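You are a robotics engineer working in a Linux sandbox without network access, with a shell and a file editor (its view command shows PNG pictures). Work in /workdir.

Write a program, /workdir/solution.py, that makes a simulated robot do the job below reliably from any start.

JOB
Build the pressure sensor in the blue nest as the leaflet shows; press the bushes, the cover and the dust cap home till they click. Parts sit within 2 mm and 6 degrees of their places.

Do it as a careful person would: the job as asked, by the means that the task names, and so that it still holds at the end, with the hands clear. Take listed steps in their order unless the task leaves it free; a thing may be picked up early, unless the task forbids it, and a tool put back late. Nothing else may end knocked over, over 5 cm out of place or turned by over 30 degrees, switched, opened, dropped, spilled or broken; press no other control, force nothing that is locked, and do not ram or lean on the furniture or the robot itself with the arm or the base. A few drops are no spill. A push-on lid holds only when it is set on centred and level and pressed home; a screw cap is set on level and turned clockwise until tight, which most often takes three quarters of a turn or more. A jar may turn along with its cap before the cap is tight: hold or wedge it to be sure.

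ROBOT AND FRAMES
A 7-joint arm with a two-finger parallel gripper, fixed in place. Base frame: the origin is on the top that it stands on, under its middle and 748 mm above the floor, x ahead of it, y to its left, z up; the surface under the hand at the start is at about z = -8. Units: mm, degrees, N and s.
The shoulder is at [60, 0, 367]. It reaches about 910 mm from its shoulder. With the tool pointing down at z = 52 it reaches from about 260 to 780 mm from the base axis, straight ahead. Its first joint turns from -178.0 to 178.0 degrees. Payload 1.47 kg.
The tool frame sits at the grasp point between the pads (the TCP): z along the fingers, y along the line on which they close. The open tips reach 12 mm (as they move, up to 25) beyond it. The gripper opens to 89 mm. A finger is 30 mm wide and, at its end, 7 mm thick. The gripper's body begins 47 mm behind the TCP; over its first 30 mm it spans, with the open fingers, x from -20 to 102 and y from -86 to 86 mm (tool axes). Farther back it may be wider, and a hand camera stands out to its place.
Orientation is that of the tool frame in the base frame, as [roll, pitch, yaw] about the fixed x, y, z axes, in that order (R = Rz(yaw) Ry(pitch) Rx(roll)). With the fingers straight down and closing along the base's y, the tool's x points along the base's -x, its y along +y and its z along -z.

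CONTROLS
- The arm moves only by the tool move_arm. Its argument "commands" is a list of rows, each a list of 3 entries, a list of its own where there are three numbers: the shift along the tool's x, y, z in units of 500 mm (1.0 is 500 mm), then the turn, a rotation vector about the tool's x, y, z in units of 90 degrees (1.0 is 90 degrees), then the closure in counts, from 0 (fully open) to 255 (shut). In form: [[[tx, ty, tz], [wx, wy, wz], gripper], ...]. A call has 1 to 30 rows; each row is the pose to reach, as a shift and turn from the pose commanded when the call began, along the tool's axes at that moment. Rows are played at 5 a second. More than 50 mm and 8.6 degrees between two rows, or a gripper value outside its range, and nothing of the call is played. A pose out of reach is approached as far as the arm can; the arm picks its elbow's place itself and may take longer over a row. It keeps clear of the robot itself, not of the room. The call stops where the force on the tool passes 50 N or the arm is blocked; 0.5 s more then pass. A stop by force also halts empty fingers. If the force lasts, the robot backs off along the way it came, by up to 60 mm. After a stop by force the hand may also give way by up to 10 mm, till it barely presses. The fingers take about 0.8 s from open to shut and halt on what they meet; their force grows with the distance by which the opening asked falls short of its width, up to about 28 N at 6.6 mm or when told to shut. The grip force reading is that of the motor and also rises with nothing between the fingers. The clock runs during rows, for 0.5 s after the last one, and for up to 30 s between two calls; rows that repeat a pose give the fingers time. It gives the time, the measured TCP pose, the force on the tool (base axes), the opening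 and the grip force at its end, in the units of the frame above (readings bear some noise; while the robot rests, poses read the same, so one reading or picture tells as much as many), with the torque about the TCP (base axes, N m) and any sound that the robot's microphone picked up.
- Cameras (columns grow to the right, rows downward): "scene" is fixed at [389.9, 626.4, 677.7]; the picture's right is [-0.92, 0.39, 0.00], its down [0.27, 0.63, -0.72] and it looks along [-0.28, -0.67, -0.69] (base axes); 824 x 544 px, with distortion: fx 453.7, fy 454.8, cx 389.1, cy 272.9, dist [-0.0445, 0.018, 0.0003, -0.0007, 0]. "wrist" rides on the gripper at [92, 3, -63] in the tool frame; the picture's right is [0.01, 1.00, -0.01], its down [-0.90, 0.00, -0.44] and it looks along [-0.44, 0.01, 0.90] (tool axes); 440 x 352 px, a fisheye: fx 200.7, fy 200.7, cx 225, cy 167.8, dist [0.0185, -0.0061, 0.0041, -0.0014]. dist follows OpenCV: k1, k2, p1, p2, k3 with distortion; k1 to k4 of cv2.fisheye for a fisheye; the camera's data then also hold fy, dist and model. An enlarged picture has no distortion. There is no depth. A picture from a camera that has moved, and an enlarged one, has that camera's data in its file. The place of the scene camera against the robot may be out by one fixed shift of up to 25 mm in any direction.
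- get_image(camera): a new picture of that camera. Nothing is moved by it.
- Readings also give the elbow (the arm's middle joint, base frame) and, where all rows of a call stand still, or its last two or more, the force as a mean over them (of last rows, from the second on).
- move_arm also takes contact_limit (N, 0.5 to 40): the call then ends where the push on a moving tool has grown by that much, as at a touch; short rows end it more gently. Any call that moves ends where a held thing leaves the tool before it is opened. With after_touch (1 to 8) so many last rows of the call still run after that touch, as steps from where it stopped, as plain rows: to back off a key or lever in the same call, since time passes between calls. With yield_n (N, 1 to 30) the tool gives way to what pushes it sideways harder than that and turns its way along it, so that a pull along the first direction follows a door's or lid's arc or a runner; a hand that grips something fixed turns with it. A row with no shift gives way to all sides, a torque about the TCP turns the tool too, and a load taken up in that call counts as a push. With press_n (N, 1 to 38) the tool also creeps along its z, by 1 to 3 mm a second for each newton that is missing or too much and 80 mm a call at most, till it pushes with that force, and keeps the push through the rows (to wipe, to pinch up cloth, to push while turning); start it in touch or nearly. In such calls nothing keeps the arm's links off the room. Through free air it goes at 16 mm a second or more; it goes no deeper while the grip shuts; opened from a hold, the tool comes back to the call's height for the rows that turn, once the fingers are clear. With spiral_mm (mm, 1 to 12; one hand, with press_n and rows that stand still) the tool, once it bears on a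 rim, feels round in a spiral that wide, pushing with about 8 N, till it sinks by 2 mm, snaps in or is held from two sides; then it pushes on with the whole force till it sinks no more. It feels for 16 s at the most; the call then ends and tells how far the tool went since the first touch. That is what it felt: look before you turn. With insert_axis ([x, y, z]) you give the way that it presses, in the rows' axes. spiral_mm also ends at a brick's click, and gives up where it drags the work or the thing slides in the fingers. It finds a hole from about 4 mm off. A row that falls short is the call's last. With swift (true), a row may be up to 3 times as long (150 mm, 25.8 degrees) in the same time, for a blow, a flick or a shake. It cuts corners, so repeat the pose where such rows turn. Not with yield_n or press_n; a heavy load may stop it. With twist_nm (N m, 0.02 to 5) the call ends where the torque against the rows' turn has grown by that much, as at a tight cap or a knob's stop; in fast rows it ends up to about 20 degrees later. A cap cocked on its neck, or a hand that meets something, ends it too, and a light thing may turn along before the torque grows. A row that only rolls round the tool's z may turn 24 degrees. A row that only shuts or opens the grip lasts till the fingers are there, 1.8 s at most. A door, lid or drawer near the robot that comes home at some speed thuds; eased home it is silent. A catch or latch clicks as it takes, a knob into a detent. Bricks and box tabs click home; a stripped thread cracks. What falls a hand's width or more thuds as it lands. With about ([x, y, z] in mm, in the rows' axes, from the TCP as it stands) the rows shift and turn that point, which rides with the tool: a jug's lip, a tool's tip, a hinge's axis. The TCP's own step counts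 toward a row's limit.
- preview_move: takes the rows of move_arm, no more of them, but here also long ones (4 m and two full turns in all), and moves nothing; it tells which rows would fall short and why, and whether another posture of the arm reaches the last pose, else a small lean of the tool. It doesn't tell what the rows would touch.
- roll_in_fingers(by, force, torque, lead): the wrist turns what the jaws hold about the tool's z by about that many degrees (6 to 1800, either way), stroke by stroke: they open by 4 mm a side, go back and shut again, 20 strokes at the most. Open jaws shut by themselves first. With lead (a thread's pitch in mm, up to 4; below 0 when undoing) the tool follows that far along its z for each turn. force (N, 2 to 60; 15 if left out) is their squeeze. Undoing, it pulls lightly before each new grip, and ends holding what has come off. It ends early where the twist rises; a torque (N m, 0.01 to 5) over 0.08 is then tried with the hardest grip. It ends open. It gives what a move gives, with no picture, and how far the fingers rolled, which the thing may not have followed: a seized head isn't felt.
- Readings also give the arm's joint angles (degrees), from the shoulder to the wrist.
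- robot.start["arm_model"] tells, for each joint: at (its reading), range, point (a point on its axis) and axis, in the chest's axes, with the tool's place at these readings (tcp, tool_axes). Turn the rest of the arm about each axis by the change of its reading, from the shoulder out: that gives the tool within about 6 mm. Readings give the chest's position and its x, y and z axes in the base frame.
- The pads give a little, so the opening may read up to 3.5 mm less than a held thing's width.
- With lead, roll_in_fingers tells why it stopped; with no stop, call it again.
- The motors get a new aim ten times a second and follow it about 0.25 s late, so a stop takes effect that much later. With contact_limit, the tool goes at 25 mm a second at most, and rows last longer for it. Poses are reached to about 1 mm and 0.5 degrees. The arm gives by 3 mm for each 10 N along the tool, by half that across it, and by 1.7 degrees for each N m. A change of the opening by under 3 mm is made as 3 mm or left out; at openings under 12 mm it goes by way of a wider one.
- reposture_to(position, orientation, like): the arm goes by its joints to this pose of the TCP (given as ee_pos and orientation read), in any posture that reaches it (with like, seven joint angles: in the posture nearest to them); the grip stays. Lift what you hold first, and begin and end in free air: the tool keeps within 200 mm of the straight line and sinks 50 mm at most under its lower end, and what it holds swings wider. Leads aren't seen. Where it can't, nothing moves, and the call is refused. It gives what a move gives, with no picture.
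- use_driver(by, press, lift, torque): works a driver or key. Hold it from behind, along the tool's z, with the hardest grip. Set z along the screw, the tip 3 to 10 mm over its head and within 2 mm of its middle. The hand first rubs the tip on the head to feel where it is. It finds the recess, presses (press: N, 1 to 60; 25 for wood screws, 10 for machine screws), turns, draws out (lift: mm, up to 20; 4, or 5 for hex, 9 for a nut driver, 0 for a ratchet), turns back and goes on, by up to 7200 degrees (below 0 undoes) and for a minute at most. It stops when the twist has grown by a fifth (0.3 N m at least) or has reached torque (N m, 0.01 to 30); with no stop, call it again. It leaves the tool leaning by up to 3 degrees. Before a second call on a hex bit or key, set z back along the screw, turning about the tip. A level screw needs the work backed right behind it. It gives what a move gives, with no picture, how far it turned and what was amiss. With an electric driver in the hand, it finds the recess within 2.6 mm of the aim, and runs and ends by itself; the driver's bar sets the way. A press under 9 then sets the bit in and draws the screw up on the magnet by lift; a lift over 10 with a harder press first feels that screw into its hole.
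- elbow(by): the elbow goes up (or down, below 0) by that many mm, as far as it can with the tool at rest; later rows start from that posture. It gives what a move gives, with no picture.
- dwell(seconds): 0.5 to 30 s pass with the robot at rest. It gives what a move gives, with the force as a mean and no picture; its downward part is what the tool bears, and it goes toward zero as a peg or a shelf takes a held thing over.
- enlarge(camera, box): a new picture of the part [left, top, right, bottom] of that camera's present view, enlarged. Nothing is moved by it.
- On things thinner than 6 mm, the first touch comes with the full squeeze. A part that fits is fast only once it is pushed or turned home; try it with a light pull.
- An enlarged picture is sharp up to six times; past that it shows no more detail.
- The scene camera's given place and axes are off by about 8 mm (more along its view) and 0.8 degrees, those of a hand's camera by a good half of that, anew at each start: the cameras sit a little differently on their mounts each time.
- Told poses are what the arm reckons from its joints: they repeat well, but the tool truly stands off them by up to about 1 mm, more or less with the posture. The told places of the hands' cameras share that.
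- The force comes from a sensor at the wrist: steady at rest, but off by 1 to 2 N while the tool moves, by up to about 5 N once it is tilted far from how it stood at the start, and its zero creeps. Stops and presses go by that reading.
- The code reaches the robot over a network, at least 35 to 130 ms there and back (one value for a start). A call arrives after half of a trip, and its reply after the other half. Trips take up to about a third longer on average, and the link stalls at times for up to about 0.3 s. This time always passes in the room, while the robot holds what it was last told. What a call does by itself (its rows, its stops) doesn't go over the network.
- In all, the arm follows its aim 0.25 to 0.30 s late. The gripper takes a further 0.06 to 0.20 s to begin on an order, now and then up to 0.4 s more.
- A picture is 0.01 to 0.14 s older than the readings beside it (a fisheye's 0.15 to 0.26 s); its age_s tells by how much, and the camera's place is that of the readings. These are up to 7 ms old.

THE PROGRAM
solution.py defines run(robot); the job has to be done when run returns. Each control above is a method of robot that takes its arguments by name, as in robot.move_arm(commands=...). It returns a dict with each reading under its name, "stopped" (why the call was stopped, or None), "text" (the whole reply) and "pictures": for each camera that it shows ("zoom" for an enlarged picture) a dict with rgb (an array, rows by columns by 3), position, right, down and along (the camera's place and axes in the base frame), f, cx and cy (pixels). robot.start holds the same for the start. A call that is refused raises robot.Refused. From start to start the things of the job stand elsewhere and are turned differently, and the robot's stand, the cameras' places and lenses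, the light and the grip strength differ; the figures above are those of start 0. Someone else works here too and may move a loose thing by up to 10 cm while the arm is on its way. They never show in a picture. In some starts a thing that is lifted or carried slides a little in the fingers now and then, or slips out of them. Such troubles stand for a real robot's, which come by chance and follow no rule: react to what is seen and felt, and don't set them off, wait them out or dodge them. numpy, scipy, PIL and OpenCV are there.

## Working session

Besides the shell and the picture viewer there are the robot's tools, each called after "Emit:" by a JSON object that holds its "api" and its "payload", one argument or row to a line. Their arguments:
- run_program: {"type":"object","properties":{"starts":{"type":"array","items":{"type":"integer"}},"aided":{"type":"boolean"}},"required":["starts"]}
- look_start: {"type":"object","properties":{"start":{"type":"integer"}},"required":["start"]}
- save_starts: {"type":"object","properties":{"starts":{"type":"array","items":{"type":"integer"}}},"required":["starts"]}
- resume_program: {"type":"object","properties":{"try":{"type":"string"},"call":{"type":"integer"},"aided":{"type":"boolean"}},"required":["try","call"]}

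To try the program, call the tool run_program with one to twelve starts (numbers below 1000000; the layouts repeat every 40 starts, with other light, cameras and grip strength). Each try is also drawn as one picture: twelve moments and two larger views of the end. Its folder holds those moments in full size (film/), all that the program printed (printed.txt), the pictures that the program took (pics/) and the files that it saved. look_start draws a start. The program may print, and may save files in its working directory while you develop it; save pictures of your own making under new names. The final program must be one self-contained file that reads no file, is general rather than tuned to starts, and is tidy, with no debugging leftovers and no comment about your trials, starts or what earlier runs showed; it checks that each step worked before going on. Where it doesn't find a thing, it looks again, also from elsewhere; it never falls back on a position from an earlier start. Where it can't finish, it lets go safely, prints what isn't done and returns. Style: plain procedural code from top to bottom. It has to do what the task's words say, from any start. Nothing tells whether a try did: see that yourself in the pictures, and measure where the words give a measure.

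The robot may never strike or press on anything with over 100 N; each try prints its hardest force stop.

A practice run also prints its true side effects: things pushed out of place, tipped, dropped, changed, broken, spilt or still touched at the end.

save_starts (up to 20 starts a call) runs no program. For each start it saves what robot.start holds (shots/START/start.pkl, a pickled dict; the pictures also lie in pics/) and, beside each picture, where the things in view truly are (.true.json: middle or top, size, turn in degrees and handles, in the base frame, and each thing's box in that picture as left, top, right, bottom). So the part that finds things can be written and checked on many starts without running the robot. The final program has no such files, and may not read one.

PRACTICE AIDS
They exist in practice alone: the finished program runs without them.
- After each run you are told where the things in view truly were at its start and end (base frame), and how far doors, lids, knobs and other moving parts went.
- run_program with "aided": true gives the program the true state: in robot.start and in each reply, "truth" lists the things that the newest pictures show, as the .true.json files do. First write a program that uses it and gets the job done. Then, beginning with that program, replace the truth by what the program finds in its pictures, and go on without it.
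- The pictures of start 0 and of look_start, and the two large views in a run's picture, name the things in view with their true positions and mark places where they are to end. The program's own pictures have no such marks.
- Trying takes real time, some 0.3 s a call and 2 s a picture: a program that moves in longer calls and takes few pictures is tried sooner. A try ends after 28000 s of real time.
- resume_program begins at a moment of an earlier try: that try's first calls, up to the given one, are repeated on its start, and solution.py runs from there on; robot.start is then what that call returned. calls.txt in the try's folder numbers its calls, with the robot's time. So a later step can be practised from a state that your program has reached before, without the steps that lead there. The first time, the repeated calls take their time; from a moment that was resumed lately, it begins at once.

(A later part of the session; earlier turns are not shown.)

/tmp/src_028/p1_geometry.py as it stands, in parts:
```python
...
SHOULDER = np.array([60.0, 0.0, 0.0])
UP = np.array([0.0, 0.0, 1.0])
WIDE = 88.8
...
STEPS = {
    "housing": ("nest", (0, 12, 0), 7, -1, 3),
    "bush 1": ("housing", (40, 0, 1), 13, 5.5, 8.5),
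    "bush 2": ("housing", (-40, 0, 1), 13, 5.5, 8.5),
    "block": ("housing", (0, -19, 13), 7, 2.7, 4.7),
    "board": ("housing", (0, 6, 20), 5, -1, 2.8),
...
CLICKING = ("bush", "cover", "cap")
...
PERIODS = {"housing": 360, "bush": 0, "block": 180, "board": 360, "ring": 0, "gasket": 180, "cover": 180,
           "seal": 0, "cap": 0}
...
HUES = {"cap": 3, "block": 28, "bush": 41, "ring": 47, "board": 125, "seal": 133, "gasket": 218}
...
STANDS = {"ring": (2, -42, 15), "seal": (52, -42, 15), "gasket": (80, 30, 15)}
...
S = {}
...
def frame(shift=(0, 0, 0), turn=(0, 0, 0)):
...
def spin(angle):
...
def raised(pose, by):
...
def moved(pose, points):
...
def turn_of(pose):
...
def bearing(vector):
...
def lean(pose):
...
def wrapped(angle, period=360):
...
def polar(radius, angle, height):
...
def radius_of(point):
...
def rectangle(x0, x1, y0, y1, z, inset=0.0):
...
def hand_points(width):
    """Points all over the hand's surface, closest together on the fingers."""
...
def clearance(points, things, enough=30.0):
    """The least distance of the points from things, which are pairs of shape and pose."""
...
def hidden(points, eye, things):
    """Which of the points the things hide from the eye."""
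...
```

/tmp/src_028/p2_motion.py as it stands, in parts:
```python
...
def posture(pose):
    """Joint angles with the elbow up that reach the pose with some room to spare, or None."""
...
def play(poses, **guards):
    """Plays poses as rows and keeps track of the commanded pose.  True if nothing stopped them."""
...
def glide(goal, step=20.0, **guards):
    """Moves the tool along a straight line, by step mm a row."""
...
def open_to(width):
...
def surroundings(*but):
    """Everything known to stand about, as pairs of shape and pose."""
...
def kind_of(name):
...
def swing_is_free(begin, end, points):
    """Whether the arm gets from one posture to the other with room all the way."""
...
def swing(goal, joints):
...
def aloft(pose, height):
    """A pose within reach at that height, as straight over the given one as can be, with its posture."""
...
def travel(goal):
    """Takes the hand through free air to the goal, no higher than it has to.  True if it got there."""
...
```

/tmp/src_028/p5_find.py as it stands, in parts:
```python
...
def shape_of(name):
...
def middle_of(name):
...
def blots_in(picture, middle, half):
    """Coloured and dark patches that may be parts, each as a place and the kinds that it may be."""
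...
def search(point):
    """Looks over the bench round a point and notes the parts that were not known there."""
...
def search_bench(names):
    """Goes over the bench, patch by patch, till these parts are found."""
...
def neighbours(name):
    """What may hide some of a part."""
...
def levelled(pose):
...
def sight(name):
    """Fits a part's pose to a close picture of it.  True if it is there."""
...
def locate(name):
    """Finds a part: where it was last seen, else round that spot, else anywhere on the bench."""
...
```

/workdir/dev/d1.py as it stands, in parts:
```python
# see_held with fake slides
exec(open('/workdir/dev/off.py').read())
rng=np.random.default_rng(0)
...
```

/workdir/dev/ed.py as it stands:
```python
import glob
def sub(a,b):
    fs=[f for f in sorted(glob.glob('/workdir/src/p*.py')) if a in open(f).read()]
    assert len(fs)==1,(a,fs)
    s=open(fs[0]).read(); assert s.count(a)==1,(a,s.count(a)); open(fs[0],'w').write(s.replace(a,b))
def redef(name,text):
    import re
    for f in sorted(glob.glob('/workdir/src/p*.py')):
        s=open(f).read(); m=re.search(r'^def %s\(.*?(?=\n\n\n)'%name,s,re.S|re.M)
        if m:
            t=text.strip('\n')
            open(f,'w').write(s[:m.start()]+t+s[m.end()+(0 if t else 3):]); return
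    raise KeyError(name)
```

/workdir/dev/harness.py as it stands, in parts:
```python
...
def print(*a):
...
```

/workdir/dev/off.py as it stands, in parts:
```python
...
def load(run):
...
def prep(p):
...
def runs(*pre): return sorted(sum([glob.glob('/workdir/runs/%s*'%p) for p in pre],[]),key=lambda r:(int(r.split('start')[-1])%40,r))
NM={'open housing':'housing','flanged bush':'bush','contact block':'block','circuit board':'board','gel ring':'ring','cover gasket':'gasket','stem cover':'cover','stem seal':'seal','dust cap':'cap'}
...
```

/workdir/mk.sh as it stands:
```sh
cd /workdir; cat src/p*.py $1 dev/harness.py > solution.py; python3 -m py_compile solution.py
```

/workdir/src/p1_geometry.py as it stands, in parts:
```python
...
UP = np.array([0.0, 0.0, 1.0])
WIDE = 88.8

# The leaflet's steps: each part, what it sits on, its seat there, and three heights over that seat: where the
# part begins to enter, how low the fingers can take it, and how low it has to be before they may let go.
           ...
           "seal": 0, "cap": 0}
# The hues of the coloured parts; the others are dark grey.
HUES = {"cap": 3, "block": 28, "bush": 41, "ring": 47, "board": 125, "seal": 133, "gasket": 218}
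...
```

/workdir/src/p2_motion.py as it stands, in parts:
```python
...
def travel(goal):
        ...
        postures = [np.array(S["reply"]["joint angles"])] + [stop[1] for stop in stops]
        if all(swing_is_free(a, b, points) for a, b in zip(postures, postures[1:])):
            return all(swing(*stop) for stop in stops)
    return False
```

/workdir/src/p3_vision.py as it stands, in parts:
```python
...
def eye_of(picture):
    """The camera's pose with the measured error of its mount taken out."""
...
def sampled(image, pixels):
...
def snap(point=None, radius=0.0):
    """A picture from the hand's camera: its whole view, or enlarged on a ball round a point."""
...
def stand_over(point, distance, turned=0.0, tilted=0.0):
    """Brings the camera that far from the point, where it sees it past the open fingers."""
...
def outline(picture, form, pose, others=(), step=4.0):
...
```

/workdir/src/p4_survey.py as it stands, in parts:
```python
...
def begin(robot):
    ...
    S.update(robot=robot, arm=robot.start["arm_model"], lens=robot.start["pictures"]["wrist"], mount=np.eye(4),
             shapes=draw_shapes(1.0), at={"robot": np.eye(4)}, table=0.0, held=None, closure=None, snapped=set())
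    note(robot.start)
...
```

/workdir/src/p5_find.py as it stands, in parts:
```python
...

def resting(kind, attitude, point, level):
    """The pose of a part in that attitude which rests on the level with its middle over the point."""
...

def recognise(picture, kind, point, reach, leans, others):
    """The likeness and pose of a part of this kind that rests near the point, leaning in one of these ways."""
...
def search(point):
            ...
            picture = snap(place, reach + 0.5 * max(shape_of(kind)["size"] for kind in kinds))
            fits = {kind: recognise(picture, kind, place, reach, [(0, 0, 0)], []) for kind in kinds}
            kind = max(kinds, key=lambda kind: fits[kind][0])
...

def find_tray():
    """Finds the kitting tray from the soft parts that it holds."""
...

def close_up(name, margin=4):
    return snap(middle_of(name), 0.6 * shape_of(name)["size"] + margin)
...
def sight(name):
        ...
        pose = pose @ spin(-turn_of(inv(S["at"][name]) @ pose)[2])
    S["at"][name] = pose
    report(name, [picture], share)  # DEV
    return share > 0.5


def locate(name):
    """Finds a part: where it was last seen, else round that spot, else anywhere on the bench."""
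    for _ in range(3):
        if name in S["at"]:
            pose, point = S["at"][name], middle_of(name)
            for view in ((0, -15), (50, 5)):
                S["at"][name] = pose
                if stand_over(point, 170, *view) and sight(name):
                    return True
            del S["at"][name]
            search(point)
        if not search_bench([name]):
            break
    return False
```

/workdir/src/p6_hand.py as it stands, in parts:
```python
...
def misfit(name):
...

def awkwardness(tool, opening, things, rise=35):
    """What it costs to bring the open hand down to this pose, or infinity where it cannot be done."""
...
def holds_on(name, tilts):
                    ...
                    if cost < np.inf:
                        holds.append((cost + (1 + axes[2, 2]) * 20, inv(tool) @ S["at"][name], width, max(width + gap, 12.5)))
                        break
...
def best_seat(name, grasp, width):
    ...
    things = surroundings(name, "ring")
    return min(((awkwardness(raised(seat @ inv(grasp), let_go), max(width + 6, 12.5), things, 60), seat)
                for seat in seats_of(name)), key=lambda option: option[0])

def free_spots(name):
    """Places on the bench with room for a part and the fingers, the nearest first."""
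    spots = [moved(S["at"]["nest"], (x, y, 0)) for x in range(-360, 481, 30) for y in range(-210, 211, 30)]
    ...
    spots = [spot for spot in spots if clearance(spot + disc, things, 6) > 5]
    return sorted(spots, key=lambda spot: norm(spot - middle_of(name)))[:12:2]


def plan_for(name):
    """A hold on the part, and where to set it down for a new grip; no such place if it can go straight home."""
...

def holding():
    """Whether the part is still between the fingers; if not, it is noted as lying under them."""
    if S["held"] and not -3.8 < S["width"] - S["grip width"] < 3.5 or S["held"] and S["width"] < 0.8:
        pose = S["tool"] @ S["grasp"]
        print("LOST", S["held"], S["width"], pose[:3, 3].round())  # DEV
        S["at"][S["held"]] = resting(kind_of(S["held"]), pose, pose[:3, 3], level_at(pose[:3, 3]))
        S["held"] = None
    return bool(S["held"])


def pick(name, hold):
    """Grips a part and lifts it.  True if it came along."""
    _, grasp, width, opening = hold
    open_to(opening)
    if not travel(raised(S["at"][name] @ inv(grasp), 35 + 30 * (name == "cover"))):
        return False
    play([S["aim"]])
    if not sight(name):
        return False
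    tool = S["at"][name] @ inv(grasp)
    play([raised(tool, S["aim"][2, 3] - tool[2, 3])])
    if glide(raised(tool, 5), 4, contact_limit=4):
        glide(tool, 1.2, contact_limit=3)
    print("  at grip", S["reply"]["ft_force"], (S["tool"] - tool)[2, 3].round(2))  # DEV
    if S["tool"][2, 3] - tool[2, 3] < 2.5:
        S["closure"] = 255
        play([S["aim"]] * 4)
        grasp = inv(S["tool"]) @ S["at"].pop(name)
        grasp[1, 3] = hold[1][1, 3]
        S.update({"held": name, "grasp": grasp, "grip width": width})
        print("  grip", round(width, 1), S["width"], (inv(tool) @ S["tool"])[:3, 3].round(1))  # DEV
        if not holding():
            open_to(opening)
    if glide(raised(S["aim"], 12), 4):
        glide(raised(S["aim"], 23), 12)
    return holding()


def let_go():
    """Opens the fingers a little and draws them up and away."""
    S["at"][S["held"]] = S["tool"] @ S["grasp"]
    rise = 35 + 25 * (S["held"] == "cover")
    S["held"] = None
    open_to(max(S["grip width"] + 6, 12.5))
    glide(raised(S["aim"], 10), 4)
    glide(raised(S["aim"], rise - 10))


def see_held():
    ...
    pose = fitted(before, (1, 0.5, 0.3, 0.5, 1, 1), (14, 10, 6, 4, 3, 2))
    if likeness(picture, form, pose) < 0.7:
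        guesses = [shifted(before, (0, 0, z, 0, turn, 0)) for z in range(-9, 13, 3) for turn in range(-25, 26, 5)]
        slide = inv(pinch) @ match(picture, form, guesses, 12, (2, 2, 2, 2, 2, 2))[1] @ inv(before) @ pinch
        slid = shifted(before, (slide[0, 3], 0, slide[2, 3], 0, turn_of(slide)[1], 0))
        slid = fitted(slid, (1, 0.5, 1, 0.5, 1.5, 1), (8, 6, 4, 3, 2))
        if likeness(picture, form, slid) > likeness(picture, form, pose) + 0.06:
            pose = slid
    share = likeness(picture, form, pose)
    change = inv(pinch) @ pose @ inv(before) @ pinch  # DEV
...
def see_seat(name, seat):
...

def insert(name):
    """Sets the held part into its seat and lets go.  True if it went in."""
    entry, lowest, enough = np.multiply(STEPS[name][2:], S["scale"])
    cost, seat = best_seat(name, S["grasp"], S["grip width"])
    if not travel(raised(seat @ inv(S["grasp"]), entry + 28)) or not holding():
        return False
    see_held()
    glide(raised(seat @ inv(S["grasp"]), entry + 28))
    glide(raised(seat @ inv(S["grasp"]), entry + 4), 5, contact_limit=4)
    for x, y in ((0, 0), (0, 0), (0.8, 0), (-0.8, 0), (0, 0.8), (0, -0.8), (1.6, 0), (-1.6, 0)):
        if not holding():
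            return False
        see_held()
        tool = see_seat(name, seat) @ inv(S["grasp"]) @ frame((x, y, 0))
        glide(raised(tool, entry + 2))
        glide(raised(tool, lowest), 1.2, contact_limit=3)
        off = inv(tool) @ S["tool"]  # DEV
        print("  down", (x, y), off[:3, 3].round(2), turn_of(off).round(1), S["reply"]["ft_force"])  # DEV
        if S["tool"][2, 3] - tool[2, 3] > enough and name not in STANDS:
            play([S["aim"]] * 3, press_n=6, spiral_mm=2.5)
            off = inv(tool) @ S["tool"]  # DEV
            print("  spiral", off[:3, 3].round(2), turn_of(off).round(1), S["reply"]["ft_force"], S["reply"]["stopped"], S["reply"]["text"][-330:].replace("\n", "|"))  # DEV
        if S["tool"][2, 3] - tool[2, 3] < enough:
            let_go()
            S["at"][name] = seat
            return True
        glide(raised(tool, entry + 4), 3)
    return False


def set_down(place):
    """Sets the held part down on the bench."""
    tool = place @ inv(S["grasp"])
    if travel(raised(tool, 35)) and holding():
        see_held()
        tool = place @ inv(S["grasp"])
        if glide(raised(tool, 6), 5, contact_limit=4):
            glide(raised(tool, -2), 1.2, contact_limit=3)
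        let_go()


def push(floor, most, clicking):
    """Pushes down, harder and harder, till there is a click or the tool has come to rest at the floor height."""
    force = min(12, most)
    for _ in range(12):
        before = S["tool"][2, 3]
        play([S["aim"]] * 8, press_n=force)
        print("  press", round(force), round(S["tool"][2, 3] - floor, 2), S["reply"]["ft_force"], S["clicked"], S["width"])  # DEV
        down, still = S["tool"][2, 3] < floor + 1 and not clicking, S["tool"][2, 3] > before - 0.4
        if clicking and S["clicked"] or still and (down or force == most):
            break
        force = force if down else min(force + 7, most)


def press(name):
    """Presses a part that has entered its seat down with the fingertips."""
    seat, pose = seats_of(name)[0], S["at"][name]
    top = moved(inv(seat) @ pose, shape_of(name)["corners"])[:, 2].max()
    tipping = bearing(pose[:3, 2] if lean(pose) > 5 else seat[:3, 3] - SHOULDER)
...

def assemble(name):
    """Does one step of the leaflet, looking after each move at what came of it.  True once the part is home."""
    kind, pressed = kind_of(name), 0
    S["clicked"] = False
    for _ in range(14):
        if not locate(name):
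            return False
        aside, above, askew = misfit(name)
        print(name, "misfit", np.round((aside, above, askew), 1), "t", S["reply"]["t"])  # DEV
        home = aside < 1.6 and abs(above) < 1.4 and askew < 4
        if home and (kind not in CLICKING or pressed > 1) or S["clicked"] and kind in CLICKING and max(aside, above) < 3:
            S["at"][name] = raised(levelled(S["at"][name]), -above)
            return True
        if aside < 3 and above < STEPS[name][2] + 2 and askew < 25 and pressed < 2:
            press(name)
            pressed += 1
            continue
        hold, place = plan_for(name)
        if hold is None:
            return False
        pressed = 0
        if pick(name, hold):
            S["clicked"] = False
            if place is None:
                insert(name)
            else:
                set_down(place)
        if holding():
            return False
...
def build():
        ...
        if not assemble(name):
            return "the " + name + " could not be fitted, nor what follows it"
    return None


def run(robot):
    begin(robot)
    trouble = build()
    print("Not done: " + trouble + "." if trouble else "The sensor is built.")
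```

```bash
cd /workdir && python3 - <<'E'
exec(open('/workdir/dev/ed.py').read())
sub('''    if likeness(picture, form, pose) < 0.7:
        guesses = [shifted(before, (0, 0, z, 0, turn, 0)) for z in range(-9, 13, 3) for turn in range(-25, 26, 5)]
        slide = inv(pinch) @ match(picture, form, guesses, 12, (2, 2, 2, 2, 2, 2))[1] @ inv(before) @ pinch
        slid = shifted(before, (slide[0, 3], 0, slide[2, 3], 0, turn_of(slide)[1], 0))
        slid = fitted(slid, (1, 0.5, 1, 0.5, 1.5, 1), (8, 6, 4, 3, 2))
        if likeness(picture, form, slid) > likeness(picture, form, pose) + 0.06:
            pose = slid
''','''    guesses = [shifted(before, (0, 0, z, 0, turn, 0)) for z in range(-9, 13, 3) for turn in range(-25, 26, 5)]
    slide = inv(pinch) @ match(picture, form, guesses, 16, (2, 2, 2, 2, 2, 2))[1] @ inv(before) @ pinch
    slid = shifted(before, (slide[0, 3], 0, slide[2, 3], 0, turn_of(slide)[1], 0))
    slid = fitted(slid, (1, 0.5, 1, 0.5, 1.5, 1), (8, 6, 4, 3, 2))
    if evidence(picture, form, slid) > 1.1 * evidence(picture, form, pose):
        pose = slid
''')
E
(python3 dev/d1.py 028_start80 028_start81 028_start82 > /tmp/a.txt &  python3 dev/d1.py 028_start83 028_start84 028_start85 > /tmp/b.txt; wait); cat /tmp/a.txt /tmp/b.txt
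cat > dev/d2.py <<'E'
# sight on logged close-ups
exec(open('/workdir/dev/off.py').read())
def report(*a): pass
for r in runs(*sys.argv[1:]):
    P=load(r)
    for p in P:
        if p['tag']!='close_up' or 'fit' not in p: continue
        prep(p); S.update(held=p['held'],tool=p['tool'],width=p['width'],mount=p['mount'],at=dict(p['at']))
        name,old=p['fit']; snap=lambda *a:p
        ok=sight(name); M=S['at'][name]
        ts=[t for t in p['truth'] or [] if NM.get(t['name'])==kind_of(name)]
        e=min([middle_of(name)-t['centre'] for t in ts],key=norm) if ts else np.zeros(3)
        if norm((M-old)[:3,3])>0.4 or norm(e)>1.6 or not ok: print(r[-3:],p['id'],name,ok,(M-old)[:3,3].round(1),'err',e.round(1),round(lean(M),1))
E
(python3 dev/d2.py 028_start80 028_start81 028_start82 > /tmp/a.txt &  python3 dev/d2.py 028_start83 028_start84 028_start85 > /tmp/b.txt; wait); cat /tmp/a.txt /tmp/b.txt
```

```text
80 82 cover 0.62 [ 1.  -0.3 -0.3]  | [ 5.5 -4.4  4.4] -> [ 4.1 -0.8 -2.9] -0.0 True 0.54
80 90 seal 0.87 [-0.  -0.6 -0. ]  | [-1.7  1.3  2.3] -> [-0.8  0.1  0.7] -0.6 True 0.87
81 36 bush 1 0.81 [ 0.7 -1.1 -0.5] 
81 94 seal 0.88 [-0.7 -1.   0. ]  | [-1.8  0.9  0.9] -> [-0.7  0.   0.6] -0.5 True 0.89
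[0.05 1.   0.94] 60
83 44 bush 2 0.76 [ 0.7  0.5 -2.9] 
83 74 gasket 0.92 [ 0.4  0.5 -0. ]  | [-0.1  1.6  3.5] -> [-0.3  0.2  0.8] 0.7 True 0.84
83 88 cover 0.7 [0.1 0.2 6.9] 
83 90 cover 0.7 [-0.7 -0.3  6.4] 
83 92 cover 0.68 [-1.3 -0.5  6.6] 
83 94 cover 0.68 [-1.7 -0.6  6.3] 
83 96 cover 0.65 [-0.9 -0.   5.6] 
83 98 cover 0.54 [-0.2  0.6  5. ] 
83 100 cover 0.53 [ 0.1 -0.1  4.5] 
83 102 cover 0.17 [0. 0. 0.]  | [ 1.7  1.9 -3.9] -> [1.3 0.  2.1] -3.9 False 0.21 | [ 5.1  7.7 16.5] -> [6.7 0.  6.2] 16.5 False 0.09
85 60 board 0.86 [-0.1  0.9 -0.1]  | [  6.9  -2.9 -11.4] -> [ 6.1  0.  -3.1] -11.4 False 0.11
85 76 gasket 0.81 [-0.   0.8 -0.1]  | [-0.4  1.6  0.5] -> [-0.6  0.2  0.7] -0.2 True 0.77
[0.08 0.95 0.89] 64
t80 77 gasket True [-0.9 -0.2  0.8] err [ 0.   0.1 -0.3] 1.6
t81 27 housing True [0. 0. 0.] err [1.1 1.1 0.6] 0.0
t81 32 housing True [0. 0. 0.] err [1.6 1.3 0.3] 0.1
t81 34 bush 1 True [0. 0. 0.] err [1.  1.2 0.5] 0.0
t81 35 bush 1 True [0. 0. 0.] err [1.6 0.3 0.7] 0.0
t81 39 bush 1 True [0. 0. 0.] err [1.3 1.  0.8] 0.3
t81 41 bush 1 True [0. 0. 0.] err [1.4 0.4 0.6] 0.4
t81 43 bush 2 True [0. 0. 0.] err [0.6 1.7 0.6] 0.0
t81 44 bush 2 True [0. 0. 0.] err [0.3 1.5 0.6] 0.0
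t81 48 bush 2 True [0. 0. 0.] err [0.7 1.2 0.9] 0.3
t81 50 bush 2 True [0. 0. 0.] err [1.5 1.  0.8] 0.2
t81 53 block True [0. 0. 0.] err [1.6 0.  0.4] 0.0
t81 59 board True [0. 0. 0.] err [0.9 1.8 0.1] 0.0
t81 60 board True [0. 0. 0.] err [0.8 1.8 0.1] 0.0
t81 66 ring True [0. 0. 0.] err [1.4 1.1 0.7] 0.0
t81 67 ring True [0. 0. 0.] err [1.8 1.3 0.7] 0.0
t81 74 gasket True [-0. -0.  0.] err [1.3 0.8 0.5] 0.0
t81 78 gasket True [0. 0. 0.] err [1.1 1.  0.7] 3.6
t81 90 cover True [0. 0. 0.] err [ 1.2  1.5 -0.4] 0.6
t81 92 seal True [0. 0. 0.] err [1.4 1.2 0.3] 0.0
t81 93 seal True [0. 0. 0.] err [1.3 0.9 0.4] 0.0
t81 100 seal True [0. 0. 0.] err [ 0.8  1.2 -0.8] 0.7
t81 102 cap True [0. 0. 0.] err [ 1.4  0.7 -0.1] 0.0
t81 107 cap True [0. 0. 0.] err [ 1.7  1.1 -0.1] 0.5
t82 31 bush 1 False [0. 0. 0.] err [-66. -50.   0.] 0.0
t82 32 bush 1 False [0. 0. 0.] err [-69.9 -47.5  -0.1] 0.0
t82 33 bush 1 False [0. 0. 0.] err [-68.3 -40.1  -0.1] 0.0
t84 60 board True [-0. -0. -0.] err [ 0.6 -1.1 -1.5] 0.4
t84 74 gasket True [ 2.3  7.2 11.7] err [ 0.  -1.  -0.8] 1.2
```

```bash
cd /workdir && python3 - <<'E'
exec(open('/workdir/dev/ed.py').read())
sub('''# The hues of''','''# The leans at which the parts that can tumble come to rest.
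LEANS = {"bush": (80, 180), "block": (90,), "ring": (90,), "cap": (90, 180)}
# The hues of''')
sub('''WIDE = 88.8
''','''WIDE = 88.8
LIFT = 52
''')
sub('''        if all(swing_is_free(a, b, points) for a, b in zip(postures, postures[1:])):
            return all(swing(*stop) for stop in stops)
''','''        if all(swing_is_free(a, b, points) for a, b in zip(postures, postures[1:])):
            arrived = all(swing(*stop) for stop in stops)
            if arrived or S["reply"]["stopped"]:
                return arrived
''')
sub(', closure=None, snapped=set())',', closure=None, done=[])')
sub('''def resting(kind''','''def surface_behind(point, eye):
    """Where the line of sight through a point meets the bench or what stands on it."""
    heights = S["table"] + np.arange(90, -0.1, -0.5)
    points = eye + np.outer((heights - eye[2]) / (point[2] - eye[2]), point - eye)
    behind = hidden(points, eye, surroundings("robot", "leaflet"))
    return points[behind.argmax() if behind.any() else -1]


def resting(kind''')
redef('recognise','''
def recognise(picture, kind, place, reach):
    """The likeness and pose of a part of this kind that shows near the place: upright, tumbled or propped up."""
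    form, eye = S["shapes"][kind], eye_of(picture)[:3, 3]
    level = surface_behind(place, eye)[2]
    if kind in STANDS and "tray" not in S["at"]:
        level = S["table"] + STANDS[kind][2] * S["scale"]
    point = eye + (place - eye) * (level + form["middle"][2] - eye[2]) / (place[2] - eye[2])

    def fit(angle):
        leans = [frame(turn=moved(spin(side), (angle, 0, 0))) for side in range(0, PERIODS[kind] * bool(angle) or 1, 90)]
        guesses = [resting(kind, spin(yaw) @ leaning, point, level)
                   for leaning in leans for yaw in range(0, 360 if angle % 180 else PERIODS[kind] or 1, 6)]
        return match(picture, form, guesses, reach, (3, 3, 5, 4, 4, 4) if angle else (3, 3, 5, 0.3, 0.3, 4))[1]

    fits = [fit(angle) for angle in (0,) + LEANS.get(kind, ())]
    if S["done"] and max(likeness(picture, form, pose) for pose in fits) < 0.7:
        fits += [fit(angle) for angle in (15, 35, 60)]
    pose = max(fits, key=lambda pose: evidence(picture, form, pose) * (1.15 if lean(pose) < 3 else 1))
    print("   rec", picture["id"], kind, [(round(lean(f)), round(likeness(picture, form, f), 2), round(evidence(picture, form, f))) for f in fits])  # DEV
    return likeness(picture, form, pose), pose
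''')
sub('recognise(picture, kind, place, reach, [(0, 0, 0)], [])','recognise(picture, kind, place, reach)')
sub('''def find_tray():''','''def search_anew(point):
    """Forgets the loose parts round a point, since they may have been moved, and looks for them again."""
    for name in STEPS:
        if name in S["at"] and name not in S["done"] and norm(middle_of(name) - point) < 120:
            del S["at"][name]
    search(point)


def find_tray():''')
redef('awkwardness','''
def awkwardness(tool, opening, things):
    """What it costs to bring the open hand down to this pose, or infinity where it cannot be done."""
    points = moved(raised(tool, 2), hand_points(opening))
    if points[:, 2].min() < S["table"] + 0.3:
        return np.inf
    room = clearance(points, things, 6)
    if room < 0.8 or clearance(points, [(shape_of(name), S["at"][name]) for name in ("robot", "leaflet")]) < 15:
        return np.inf
    if posture(tool) is None or posture(raised(tool, LIFT)) is None:
        return np.inf
    tried = sum(norm((tool - other)[:3, 3]) < 4 and norm(turn_of(inv(other) @ tool)) < 20 for other in S["tried"])
    return abs(wrapped(bearing(tool[:3, 1]) + 90 - bearing(tool[:3, 3] - SHOULDER))) / 45 + 4 / room + 4 * tried


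def slant(tool):
    """What it costs that the fingers do not point straight down."""
    return 20 * (1 + tool[2, 2])
''')
sub('cost + (1 + axes[2, 2]) * 20','cost + slant(tool)')
sub('max(width + 6, 12.5), things, 60), seat)','max(width + 6, 12.5), things), seat)')
sub('def free_spots(name):\n    """Places on the bench with room for a part and the fingers, the nearest first."""','def free_spots(name, point):\n    """Places on the bench with room for a part and the fingers, the nearest to the point first."""')
sub('norm(spot - middle_of(name)))[:12:2]','norm(spot - point))[:12:2]')
redef('plan_for','''
def attitudes(grasp, opening, angle):
    """The ways in which a part held like this can rest at that lean, with the hand clear of the bench."""
    leanings = [frame(turn=sign * angle * grasp[1, :3]) for sign in ((1, -1) if angle else (1,))]
    return [leaning for leaning in leanings
            if hand_points(opening)[moved(leaning @ inv(grasp), hand_points(opening))[:, 2].argmin(), 2] > 0]


def place_for(name, grasp, opening, attitude, spots):
    """Where on these spots a part held like this can be set down, or None."""
    things = surroundings(name)
    for spot, turn in itertools.product(spots, (0, 30, -30, 60, -60, 90, -90, 135, -135, 180)):
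        handy = spin(turn + bearing(spot - SHOULDER) - bearing(middle_of("nest") - SHOULDER)) @ S["at"]["nest"]
        place = resting(kind_of(name), handy @ attitude, spot, S["table"])
        if awkwardness(place @ inv(grasp), opening, things) < 4.6:
            return place
    return None


def plan_for(name):
    """A hold on the part, and where to set it down for a new grip; no such place if it can go straight home."""
    leaning = lean(S["at"][name])
    if leaning < 30:
        options = [(hold[0] + best_seat(name, *hold[1:3])[0], hold) for hold in holds_on(name, (0,))[:8]]
        cost, hold = min(options + [(np.inf, None)], key=lambda option: option[0])
        if cost < 20:
            return hold, None
    holds, spots = holds_on(name, range(-180, 180, 10)), free_spots(name, middle_of(name))
    for angle in [0] + [angle for angle in LEANS.get(kind_of(name), ()) if angle < leaning + 40]:
        options = [(hold[0] + slant(attitude @ inv(hold[1])), hold, attitude)
                   for hold in holds for attitude in attitudes(hold[1], hold[3], angle)]
        for _, hold, attitude in sorted(options, key=lambda option: option[0])[:20]:
            place = place_for(name, hold[1], hold[3], attitude, spots)
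            if place is not None:
                return hold, place
    return None, None
''')
redef('holding','''
def holding():
    """Whether the part is still between the fingers; if not, it is noted as lying under them."""
    if S["held"] and abs(S["width"] - S["grip width"]) > 2:
        play([S["aim"]] * 4)
        S["grip width"] = S["width"]
    if S["held"] and S["width"] < 0.8:
        point = (S["tool"] @ S["grasp"])[:3, 3]
        print("LOST", S["held"], S["width"], point.round())  # DEV
        S["held"] = None
        glide(raised(S["aim"], 30), 5)
        open_to(60)
        search(point)
    return bool(S["held"])
''')
sub('"""Whether the part is still between the fingers; if not, it is noted as lying under them."""','"""Whether the part is still between the fingers; if it has slipped out, looks where it has gone."""')
redef('pick','''
def pick(name, hold):
    """Grips a part and lifts it.  True if the fingers got hold of it."""
    _, grasp, width, opening = hold
    S["tried"].append(S["at"][name] @ inv(grasp))
    open_to(opening)
    if not travel(raised(S["tried"][-1], LIFT)):
        return False
    play([S["aim"]])
    if not sight(name):
        return False
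    tool = S["at"][name] @ inv(grasp)
    glide(raised(tool, S["aim"][2, 3] - tool[2, 3]))
    if glide(raised(tool, 5), 4, contact_limit=4):
        glide(tool, 1.2, contact_limit=3)
    print("  at grip", S["reply"]["ft_force"], (S["tool"] - tool)[2, 3].round(2), "slant", round(180 - lean(tool)))  # DEV
    if S["tool"][2, 3] - tool[2, 3] < 2.5:
        S["closure"] = 255
        play([S["aim"]] * 4)
        print("  grip", round(width, 1), S["width"], (inv(tool) @ S["tool"])[:3, 3].round(1))  # DEV
        if max(width - 3.8, 0.8) < S["width"] < width + 3.5:
            S.update({"held": name, "grasp": inv(S["tool"]) @ S["at"].pop(name), "grip width": S["width"]})
            S["grasp"][1, 3] = grasp[1, 3]
        else:
            open_to(opening)
    if glide(raised(S["aim"], 12), 4):
        glide(raised(tool, max(LIFT, S["aim"][2, 3] - tool[2, 3])), 12)
    return bool(S["held"])
''')
redef('let_go','''
def let_go():
    """Opens the fingers a little and draws them up and away."""
    S["at"][S["held"]] = S["tool"] @ S["grasp"]
    S["held"] = None
    open_to(max(S["grip width"] + 6.5, 12.5))
    glide(raised(S["aim"], 10), 4)
    glide(raised(S["aim"], LIFT - 10))
''')
redef('insert','''
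def insert(name):
    """Sets the held part into its seat and lets go.  True if it went in."""
    entry, lowest, enough = np.multiply(STEPS[name][2:], S["scale"])
    _, seat = best_seat(name, S["grasp"], S["grip width"])
    if not travel(raised(seat @ inv(S["grasp"]), entry + 28)) or not holding():
        return False
    see_held()
    if lean(seat @ inv(S["grasp"]) @ inv(S["aim"])) > 12 or best_seat(name, S["grasp"], S["grip width"])[0] == np.inf:
        return False
    glide(raised(seat @ inv(S["grasp"]), entry + 28))
    glide(raised(seat @ inv(S["grasp"]), entry + 4), 5, contact_limit=4)
    for x, y in ((0, 0), (0, 0), (1, 0), (-1, 0), (0, 1), (0, -1)):
        if not holding():
            return False
        see_held()
        tool = see_seat(name, seat) @ inv(S["grasp"]) @ frame((x, y, 0))
        if norm(turn_of(inv(S["aim"]) @ tool)) > 12:
            break
        glide(raised(tool, entry + 2), contact_limit=4)
        glide(raised(tool, lowest), 1.2, contact_limit=3)
        off = inv(tool) @ S["tool"]  # DEV
        print("  down", (x, y), off[:3, 3].round(2), turn_of(off).round(1), S["reply"]["ft_force"])  # DEV
        if holding() and enough < S["tool"][2, 3] - tool[2, 3] < entry + 3 and name not in STANDS:
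            play([S["aim"]] * 3, press_n=6, spiral_mm=2.5)
            off = inv(tool) @ S["tool"]  # DEV
            print("  spiral", off[:3, 3].round(2), turn_of(off).round(1), S["reply"]["ft_force"])  # DEV
        if not holding():
            return False
        if S["tool"][2, 3] - tool[2, 3] < enough:
            let_go()
            S["at"][name] = seat
            return True
        glide(raised(S["aim"], max(entry + 4 + tool[2, 3] - S["aim"][2, 3], 4)), 3)
        S["aim"] = S["tool"].copy()
    glide(raised(S["aim"], 24))
    return False
''')
redef('set_down','''
def set_down(place):
    """Sets the held part down on the bench: at this place, or else wherever it can be done."""
    for _ in range(4):
        if not holding():
            return
        if place is not None:
            S["tried"].append(place @ inv(S["grasp"]))
            if travel(raised(S["tried"][-1], LIFT)) and holding():
                see_held()
                tool = place @ inv(S["grasp"])
                if glide(raised(tool, 30), contact_limit=4) and glide(raised(tool, 6), 4, contact_limit=4):
                    glide(raised(tool, -8), 1.2, contact_limit=3)
                if holding():
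                    let_go()
        if holding():
            spots = free_spots(S["held"], S["tool"][:3, 3])
            place = place_for(S["held"], raised(S["grasp"], 5), S["grip width"] + 6, np.eye(4), spots)
''')
redef('push','''
def push(floor, most, clicking):
    """Pushes down, harder and harder, till there is a click or the tool has come to rest at the floor height."""
    force = min(12, most)
    for _ in range(12):
        before = S["tool"][2, 3]
        play([S["aim"]] * 8, press_n=force)
        print("  press", round(force), round(S["tool"][2, 3] - floor, 2), S["reply"]["ft_force"], S["clicked"], S["width"])  # DEV
        down, still = S["tool"][2, 3] < floor + 1 and not clicking, S["tool"][2, 3] > before - 0.4
        if clicking and S["clicked"] or still and (down or force == most):
            break
        force = force if down else min(force + 7, most)
    if clicking and not S["clicked"]:
        # The arm's own give adds some 7 N to the hardest press that it offers.
        play([raised(S["aim"], -1.1)] * 2 + [raised(S["aim"], -2.2)] * 6)
        print("  shove", round(S["tool"][2, 3] - floor, 2), S["reply"]["ft_force"], S["clicked"])  # DEV
''')
sub('''        open_to(opening)
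        if not travel(raised(tool, clear + 17)):
''','''        S["tried"].append(tool)
        open_to(opening)
        if not travel(raised(tool, clear + 17)):
''')
redef('assemble','''
def assemble(name):
    """Does one step of the leaflet, looking after each move at what came of it.  True once the part is home."""
    kind, pressed = kind_of(name), 0
    S.update(clicked=False, tried=[])
    for _ in range(20):
        if S["held"] or not locate(name):
            return False
        aside, above, askew = misfit(name)
        print(name, "misfit", np.round((aside, above, askew), 1), "t", S["reply"]["t"])  # DEV
        home = aside < 1.6 and abs(above) < 1.4 and askew < 4
        if home and (kind not in CLICKING or pressed > 1) or S["clicked"] and kind in CLICKING and max(aside, above) < 3:
            S["at"][name] = raised(levelled(S["at"][name]), -above)
            return True
        if aside < 3 and above < STEPS[name][2] + 2 and askew < 25 and pressed < 2:
            press(name)
            pressed += 1
            continue
        hold, place = plan_for(name)
        point, pressed = middle_of(name), 0
        if hold is None or not pick(name, hold):
            search_anew(point)
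            continue
        S["clicked"] = False
        if holding() and (place is not None or not insert(name)):
            set_down(place)
    return False
''')
sub('''            return "the " + name + " could not be fitted, nor what follows it"
''','''            return "the " + name + " could not be fitted, nor what follows it"
        S["done"].append(name)
''')
sub('''    trouble = build()
''','''    try:
        trouble = build()
    except robot.Refused as refusal:
        trouble = "the robot refused a call (%s) before these parts were fitted: " % refusal + ", ".join(
            name for name in STEPS if name not in S["done"])
    withdraw()
''')
sub('''def run(robot):''','''def withdraw():
    """Lowers whatever is still held onto what is under it, lets go, and takes the hand up and clear."""
    if S["held"]:
        glide(raised(S["aim"], S["table"] - S["aim"][2, 3]), 4, contact_limit=4)
        let_go()
    travel(aloft(S["aim"], 260)[0])
    open_to(WIDE)


def run(robot):''')
E
grep -n "rise\|awkwardness(" src/p*.py; sh mk.sh; tail -30 src/p6_hand.py
```

```text
src/p6_hand.py:23:def awkwardness(tool, opening, things):
src/p6_hand.py:53:                    cost = awkwardness(tool, max(width + gap, 12.5), things) + 10 / gap + rank // 2 + rank / 10
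src/p6_hand.py:64:    return min(((awkwardness(raised(seat @ inv(grasp), let_go), max(width + 6, 12.5), things), seat)
src/p6_hand.py:92:        if awkwardness(place @ inv(grasp), opening, things) < 4.6:
src/p6_hand.py:302:        tool = min(tools, key=lambda tool: awkwardness(tool, opening, surroundings(name)))
    if not calibrate() and not calibrate():
        return "the nest could not be measured"
    search_bench(STEPS)
    find_tray()
    print("FOUND", [name for name in STEPS if name not in S["at"]], S["reply"]["t"])  # DEV
    for name in STEPS:
        if not assemble(name):
            return "the " + name + " could not be fitted, nor what follows it"
        S["done"].append(name)
    return None


def withdraw():
    """Lowers whatever is still held onto what is under it, lets go, and takes the hand up and clear."""
    if S["held"]:
        glide(raised(S["aim"], S["table"] - S["aim"][2, 3]), 4, contact_limit=4)
        let_go()
    travel(aloft(S["aim"], 260)[0])
    open_to(WIDE)


def run(robot):
    begin(robot)
    try:
        trouble = build()
    except robot.Refused as refusal:
        trouble = "the robot refused a call (%s) before these parts were fitted: " % refusal + ", ".join(
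            name for name in STEPS if name not in S["done"])
    withdraw()
    print("Not done: " + trouble + "." if trouble else "The sensor is built.")
```

```bash
cd /workdir && python3 - <<'E'
exec(open('/workdir/dev/ed.py').read())
redef('attitudes','''
def attitudes(name, grasp, opening, angle):
    """The ways in which a part held like this can rest at that lean, with the hand clear of the bench."""
    hand, part = moved(inv(grasp), hand_points(opening)), shape_of(name)["corners"]
    leanings = [frame(turn=turn * grasp[1, :3]) for turn in {angle, -angle}]
    return [leaning for leaning in leanings if (hand @ leaning[2, :3]).min() > (part @ leaning[2, :3]).min() - 1.5]
''')
sub('attitudes(hold[1], hold[3], angle)','attitudes(name, hold[1], hold[3], angle)')
sub('''            spots = free_spots(S["held"], S["tool"][:3, 3])
''','''            # The fingers may reach the bench a little before a part that has slid up between them.
            spots = free_spots(S["held"], S["tool"][:3, 3])
''')
redef('holding','''
def holding():
    """Whether the part is still between the fingers; if not, it is noted as lying under them."""
    if S["held"] and abs(S["width"] - S["grip width"]) > 2:
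        play([S["aim"]] * 4)
        S["grip width"] = S["width"]
    if S["held"] and S["width"] < 0.8:
        name, pose = S["held"], S["tool"] @ S["grasp"]
        below = surface_behind(pose[:3, 3], pose[:3, 3] + 500 * UP)
        print("LOST", name, S["width"], pose[:3, 3].round())  # DEV
        S["at"][name], S["held"] = resting(kind_of(name), pose, below, below[2]), None
        glide(raised(S["aim"], 30), 5)
        open_to(60)
    return bool(S["held"])
''')
redef('search','''
def coloured_as(picture, kind, pose, others):
    """Whether the picture has a part's colour along its edges."""
    _, pixels, normals = outline(picture, S["shapes"][kind], pose, [picture["hand"]] + others)
    if kind not in HUES or not len(pixels):
        return True
    colours = sampled(picture["smooth"], pixels + normals * np.array([-3, 3])[:, None, None])
    hue, saturation, _ = cv2.split(cv2.cvtColor(colours, cv2.COLOR_RGB2HSV))
    S["col"] = ((abs(wrapped(hue - HUES[kind])) < 35) & (saturation > 0.45)).any(0).mean()  # DEV
    return ((abs(wrapped(hue - HUES[kind])) < 35) & (saturation > 0.45)).any(0).mean() > 0.4


def examine(place, kinds, reach):
    """Takes a close picture of a place and notes the missing part of one of these kinds that is there, if any."""
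    picture = snap(place, reach + 0.5 * max(shape_of(kind)["size"] for kind in kinds))
    share, pose, kind = max((recognise(picture, kind, place, reach) + (kind,) for kind in kinds), key=lambda fit: fit[0])
    names = [name for name in STEPS if kind_of(name) == kind]
    missing = [name for name in names if name not in S["at"]]
    if missing and share > 0.6 and all(norm((S["at"][name] - pose)[:2, 3]) > 12 for name in names if name in S["at"]):
        S["at"][missing[0]] = pose
        report(missing[0], [picture], share)  # DEV


def search(point):
    """Looks over the bench round a point and notes the parts that were not known there."""
    point = polar(np.clip(radius_of(point), 260, 720), np.clip(bearing(point - SHOULDER), -100, 105), S["table"])
    if not stand_over(point, 400):
        return
    for place, kinds in blots_in(snap(point, 230), point, 320):
        names = [name for name in STEPS if kind_of(name) in kinds]
        known = [name for name in names if name in S["at"]]
        if known != names and all(norm((middle_of(n) - place)[:2]) > 0.5 * shape_of(n)["size"] + 4 for n in known):
            examine(place, kinds, 35 if "housing" in kinds else 20)
''')
sub('''    form, eye = S["shapes"][kind], eye_of(picture)[:3, 3]
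    level = surface_behind''','''    form, eye, others = S["shapes"][kind], eye_of(picture)[:3, 3], [(shape_of(n), S["at"][n]) for n in S["done"]]
    level = surface_behind''')
sub('(3, 3, 5, 0.3, 0.3, 4))[1]','(3, 3, 5, 0.3, 0.3, 4), others)[1]')
sub('max(likeness(picture, form, pose) for pose in fits) < 0.7','max(likeness(picture, form, pose, others) for pose in fits) < 0.7')
sub('evidence(picture, form, pose) * (1.15','evidence(picture, form, pose, others) * (1.15')
sub('''for f in fits])  # DEV
    return likeness(picture, form, pose), pose''','''for f in fits])  # DEV
    return likeness(picture, form, pose, others) * coloured_as(picture, kind, pose, others), pose''')
redef('search_anew','''
def search_anew(point):
    """Forgets the parts on the bench round a point, since they may have been moved, and looks for them again."""
    for name in STEPS:
        if name in S["at"] and norm(middle_of(name) - point) < 120 < norm(middle_of(name) - middle_of("nest")):
            del S["at"][name]
    search(point)
''')
sub('''    S["at"][name] = pose
    report(name, [picture], share)  # DEV
    return share > 0.5
''','''    there = share > 0.5 and coloured_as(picture, kind_of(name), pose, others)
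    if there:
        S["at"][name] = pose
    report(name, [picture], share)  # DEV
    return there
''')
redef('locate','''
def locate(name):
    """Finds a part: where it was last seen, else round that spot, else on the nest or anywhere on the bench."""
    for _ in range(3):
        if name in S["at"]:
            point = middle_of(name)
            if any(stand_over(point, 170, *view) and sight(name) for view in ((0, -15), (50, 5))):
                return True
            del S["at"][name]
            search_anew(point)
            for place in [point] + list(moved(S["at"]["nest"], rectangle(-40, 40, -35, 35, 15))):
                if name not in S["at"] and stand_over(place, 300):
                    examine(place, [kind_of(name)], 48)
        if not search_bench([name]):
            break
    return False
''')
sub('''            set_down(place)
    return False''','''            set_down(place)
    return False''')
sub('''                if holding():
                    let_go()
''','''                if holding():
                    let_go()
                    search_anew(place[:3, 3])
''')
E
sh mk.sh
cat > dev/d3.py <<'E'
# colour check on logged close-ups
exec(open('/workdir/dev/off.py').read())
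import collections
for r in runs(*sys.argv[1:]):
    P=load(r); o=collections.defaultdict(list)
    for p in P:
        if p['tag']!='close_up' or 'fit' not in p: continue
        prep(p); S.update(held=p['held'],tool=p['tool'],width=p['width'],mount=p['mount'],at=dict(p['at']))
        name,M=p['fit']
        if kind_of(name) in HUES:
            coloured_as(p,kind_of(name),M,neighbours(name)); o[kind_of(name)].append(S['col'])
    print(r[-3:],{k:(round(float(min(v)),2),round(float(np.median(v)),2)) for k,v in o.items()})
E
python3 dev/d3.py 028 014 017
```

```text
t40 {}
t80 {'bush': (0.97, 0.97), 'block': (1.0, 1.0), 'board': (0.82, 0.88), 'ring': (1.0, 1.0), 'gasket': (0.95, 0.98), 'seal': (0.99, 1.0), 'cap': (1.0, 1.0)}
t41 {}
t81 {'bush': (1.0, 1.0), 'block': (1.0, 1.0), 'board': (0.75, 0.78), 'ring': (1.0, 1.0), 'gasket': (0.82, 1.0), 'seal': (0.98, 1.0), 'cap': (1.0, 1.0)}
t42 {}
t82 {'bush': (0.0, 0.98), 'block': (1.0, 1.0), 'board': (0.77, 0.84), 'ring': (1.0, 1.0), 'gasket': (0.9, 1.0), 'seal': (0.99, 1.0), 'cap': (1.0, 1.0)}
t83 {'bush': (0.99, 1.0), 'block': (1.0, 1.0), 'board': (0.8, 0.82), 'ring': (1.0, 1.0), 'gasket': (0.88, 1.0)}
t44 {}
t84 {'bush': (0.97, 0.97), 'block': (1.0, 1.0), 'board': (0.49, 0.75), 'ring': (1.0, 1.0), 'gasket': (0.99, 1.0)}
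t45 {}
t85 {'bush': (0.97, 0.97), 'block': (1.0, 1.0), 'board': (0.81, 0.9), 'ring': (1.0, 1.0), 'gasket': (0.99, 1.0)}
t46 {}
t47 {}
t48 {}
t49 {}
t49 {'bush': (0.72, 0.93), 'block': (0.8, 0.96), 'board': (0.28, 0.59), 'ring': (0.7, 0.91), 'gasket': (0.78, 0.99), 'seal': (0.53, 0.59), 'cap': (0.73, 0.81)}
t50 {}
t50 {'bush': (0.86, 1.0), 'block': (0.98, 1.0), 'board': (0.53, 0.63), 'ring': (0.92, 1.0), 'gasket': (0.82, 1.0), 'seal': (0.79, 1.0), 'cap': (0.8, 1.0)}
t51 {}
t52 {}
```

```bash
cd /workdir && python3 - <<'E'
exec(open('/workdir/dev/ed.py').read())
sub('''    S["col"] = ((abs(wrapped(hue - HUES[kind])) < 35) & (saturation > 0.45)).any(0).mean()  # DEV
    return ((abs(wrapped(hue - HUES[kind])) < 35) & (saturation > 0.45)).any(0).mean() > 0.4''','''    S["col"] = ((abs(wrapped(hue - HUES[kind])) < 45) & (saturation > 0.35)).any(0).mean()  # DEV
    return ((abs(wrapped(hue - HUES[kind])) < 45) & (saturation > 0.35)).any(0).mean() > 0.3''')
E
sh mk.sh; python3 dev/d3.py 028 017
```

```text
t80 {'bush': (0.99, 1.0), 'block': (1.0, 1.0), 'board': (0.84, 0.91), 'ring': (1.0, 1.0), 'gasket': (0.95, 0.99), 'seal': (1.0, 1.0), 'cap': (1.0, 1.0)}
t81 {'bush': (1.0, 1.0), 'block': (1.0, 1.0), 'board': (0.79, 0.8), 'ring': (1.0, 1.0), 'gasket': (0.89, 1.0), 'seal': (0.99, 1.0), 'cap': (1.0, 1.0)}
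t82 {'bush': (0.0, 1.0), 'block': (1.0, 1.0), 'board': (0.8, 0.86), 'ring': (1.0, 1.0), 'gasket': (0.9, 1.0), 'seal': (0.99, 1.0), 'cap': (1.0, 1.0)}
t83 {'bush': (1.0, 1.0), 'block': (1.0, 1.0), 'board': (0.84, 0.91), 'ring': (1.0, 1.0), 'gasket': (0.88, 1.0)}
t84 {'bush': (0.99, 1.0), 'block': (1.0, 1.0), 'board': (0.77, 0.78), 'ring': (1.0, 1.0), 'gasket': (0.99, 1.0)}
t85 {'bush': (1.0, 1.0), 'block': (1.0, 1.0), 'board': (0.83, 0.91), 'ring': (1.0, 1.0), 'gasket': (0.99, 1.0)}
t49 {'bush': (0.74, 1.0), 'block': (0.8, 0.99), 'board': (0.49, 0.62), 'ring': (0.75, 0.94), 'gasket': (0.82, 1.0), 'seal': (0.55, 0.63), 'cap': (0.77, 0.84)}
t50 {'bush': (0.9, 1.0), 'block': (0.99, 1.0), 'board': (0.63, 0.78), 'ring': (1.0, 1.0), 'gasket': (0.98, 1.0), 'seal': (0.9, 1.0), 'cap': (0.94, 1.0)}
```

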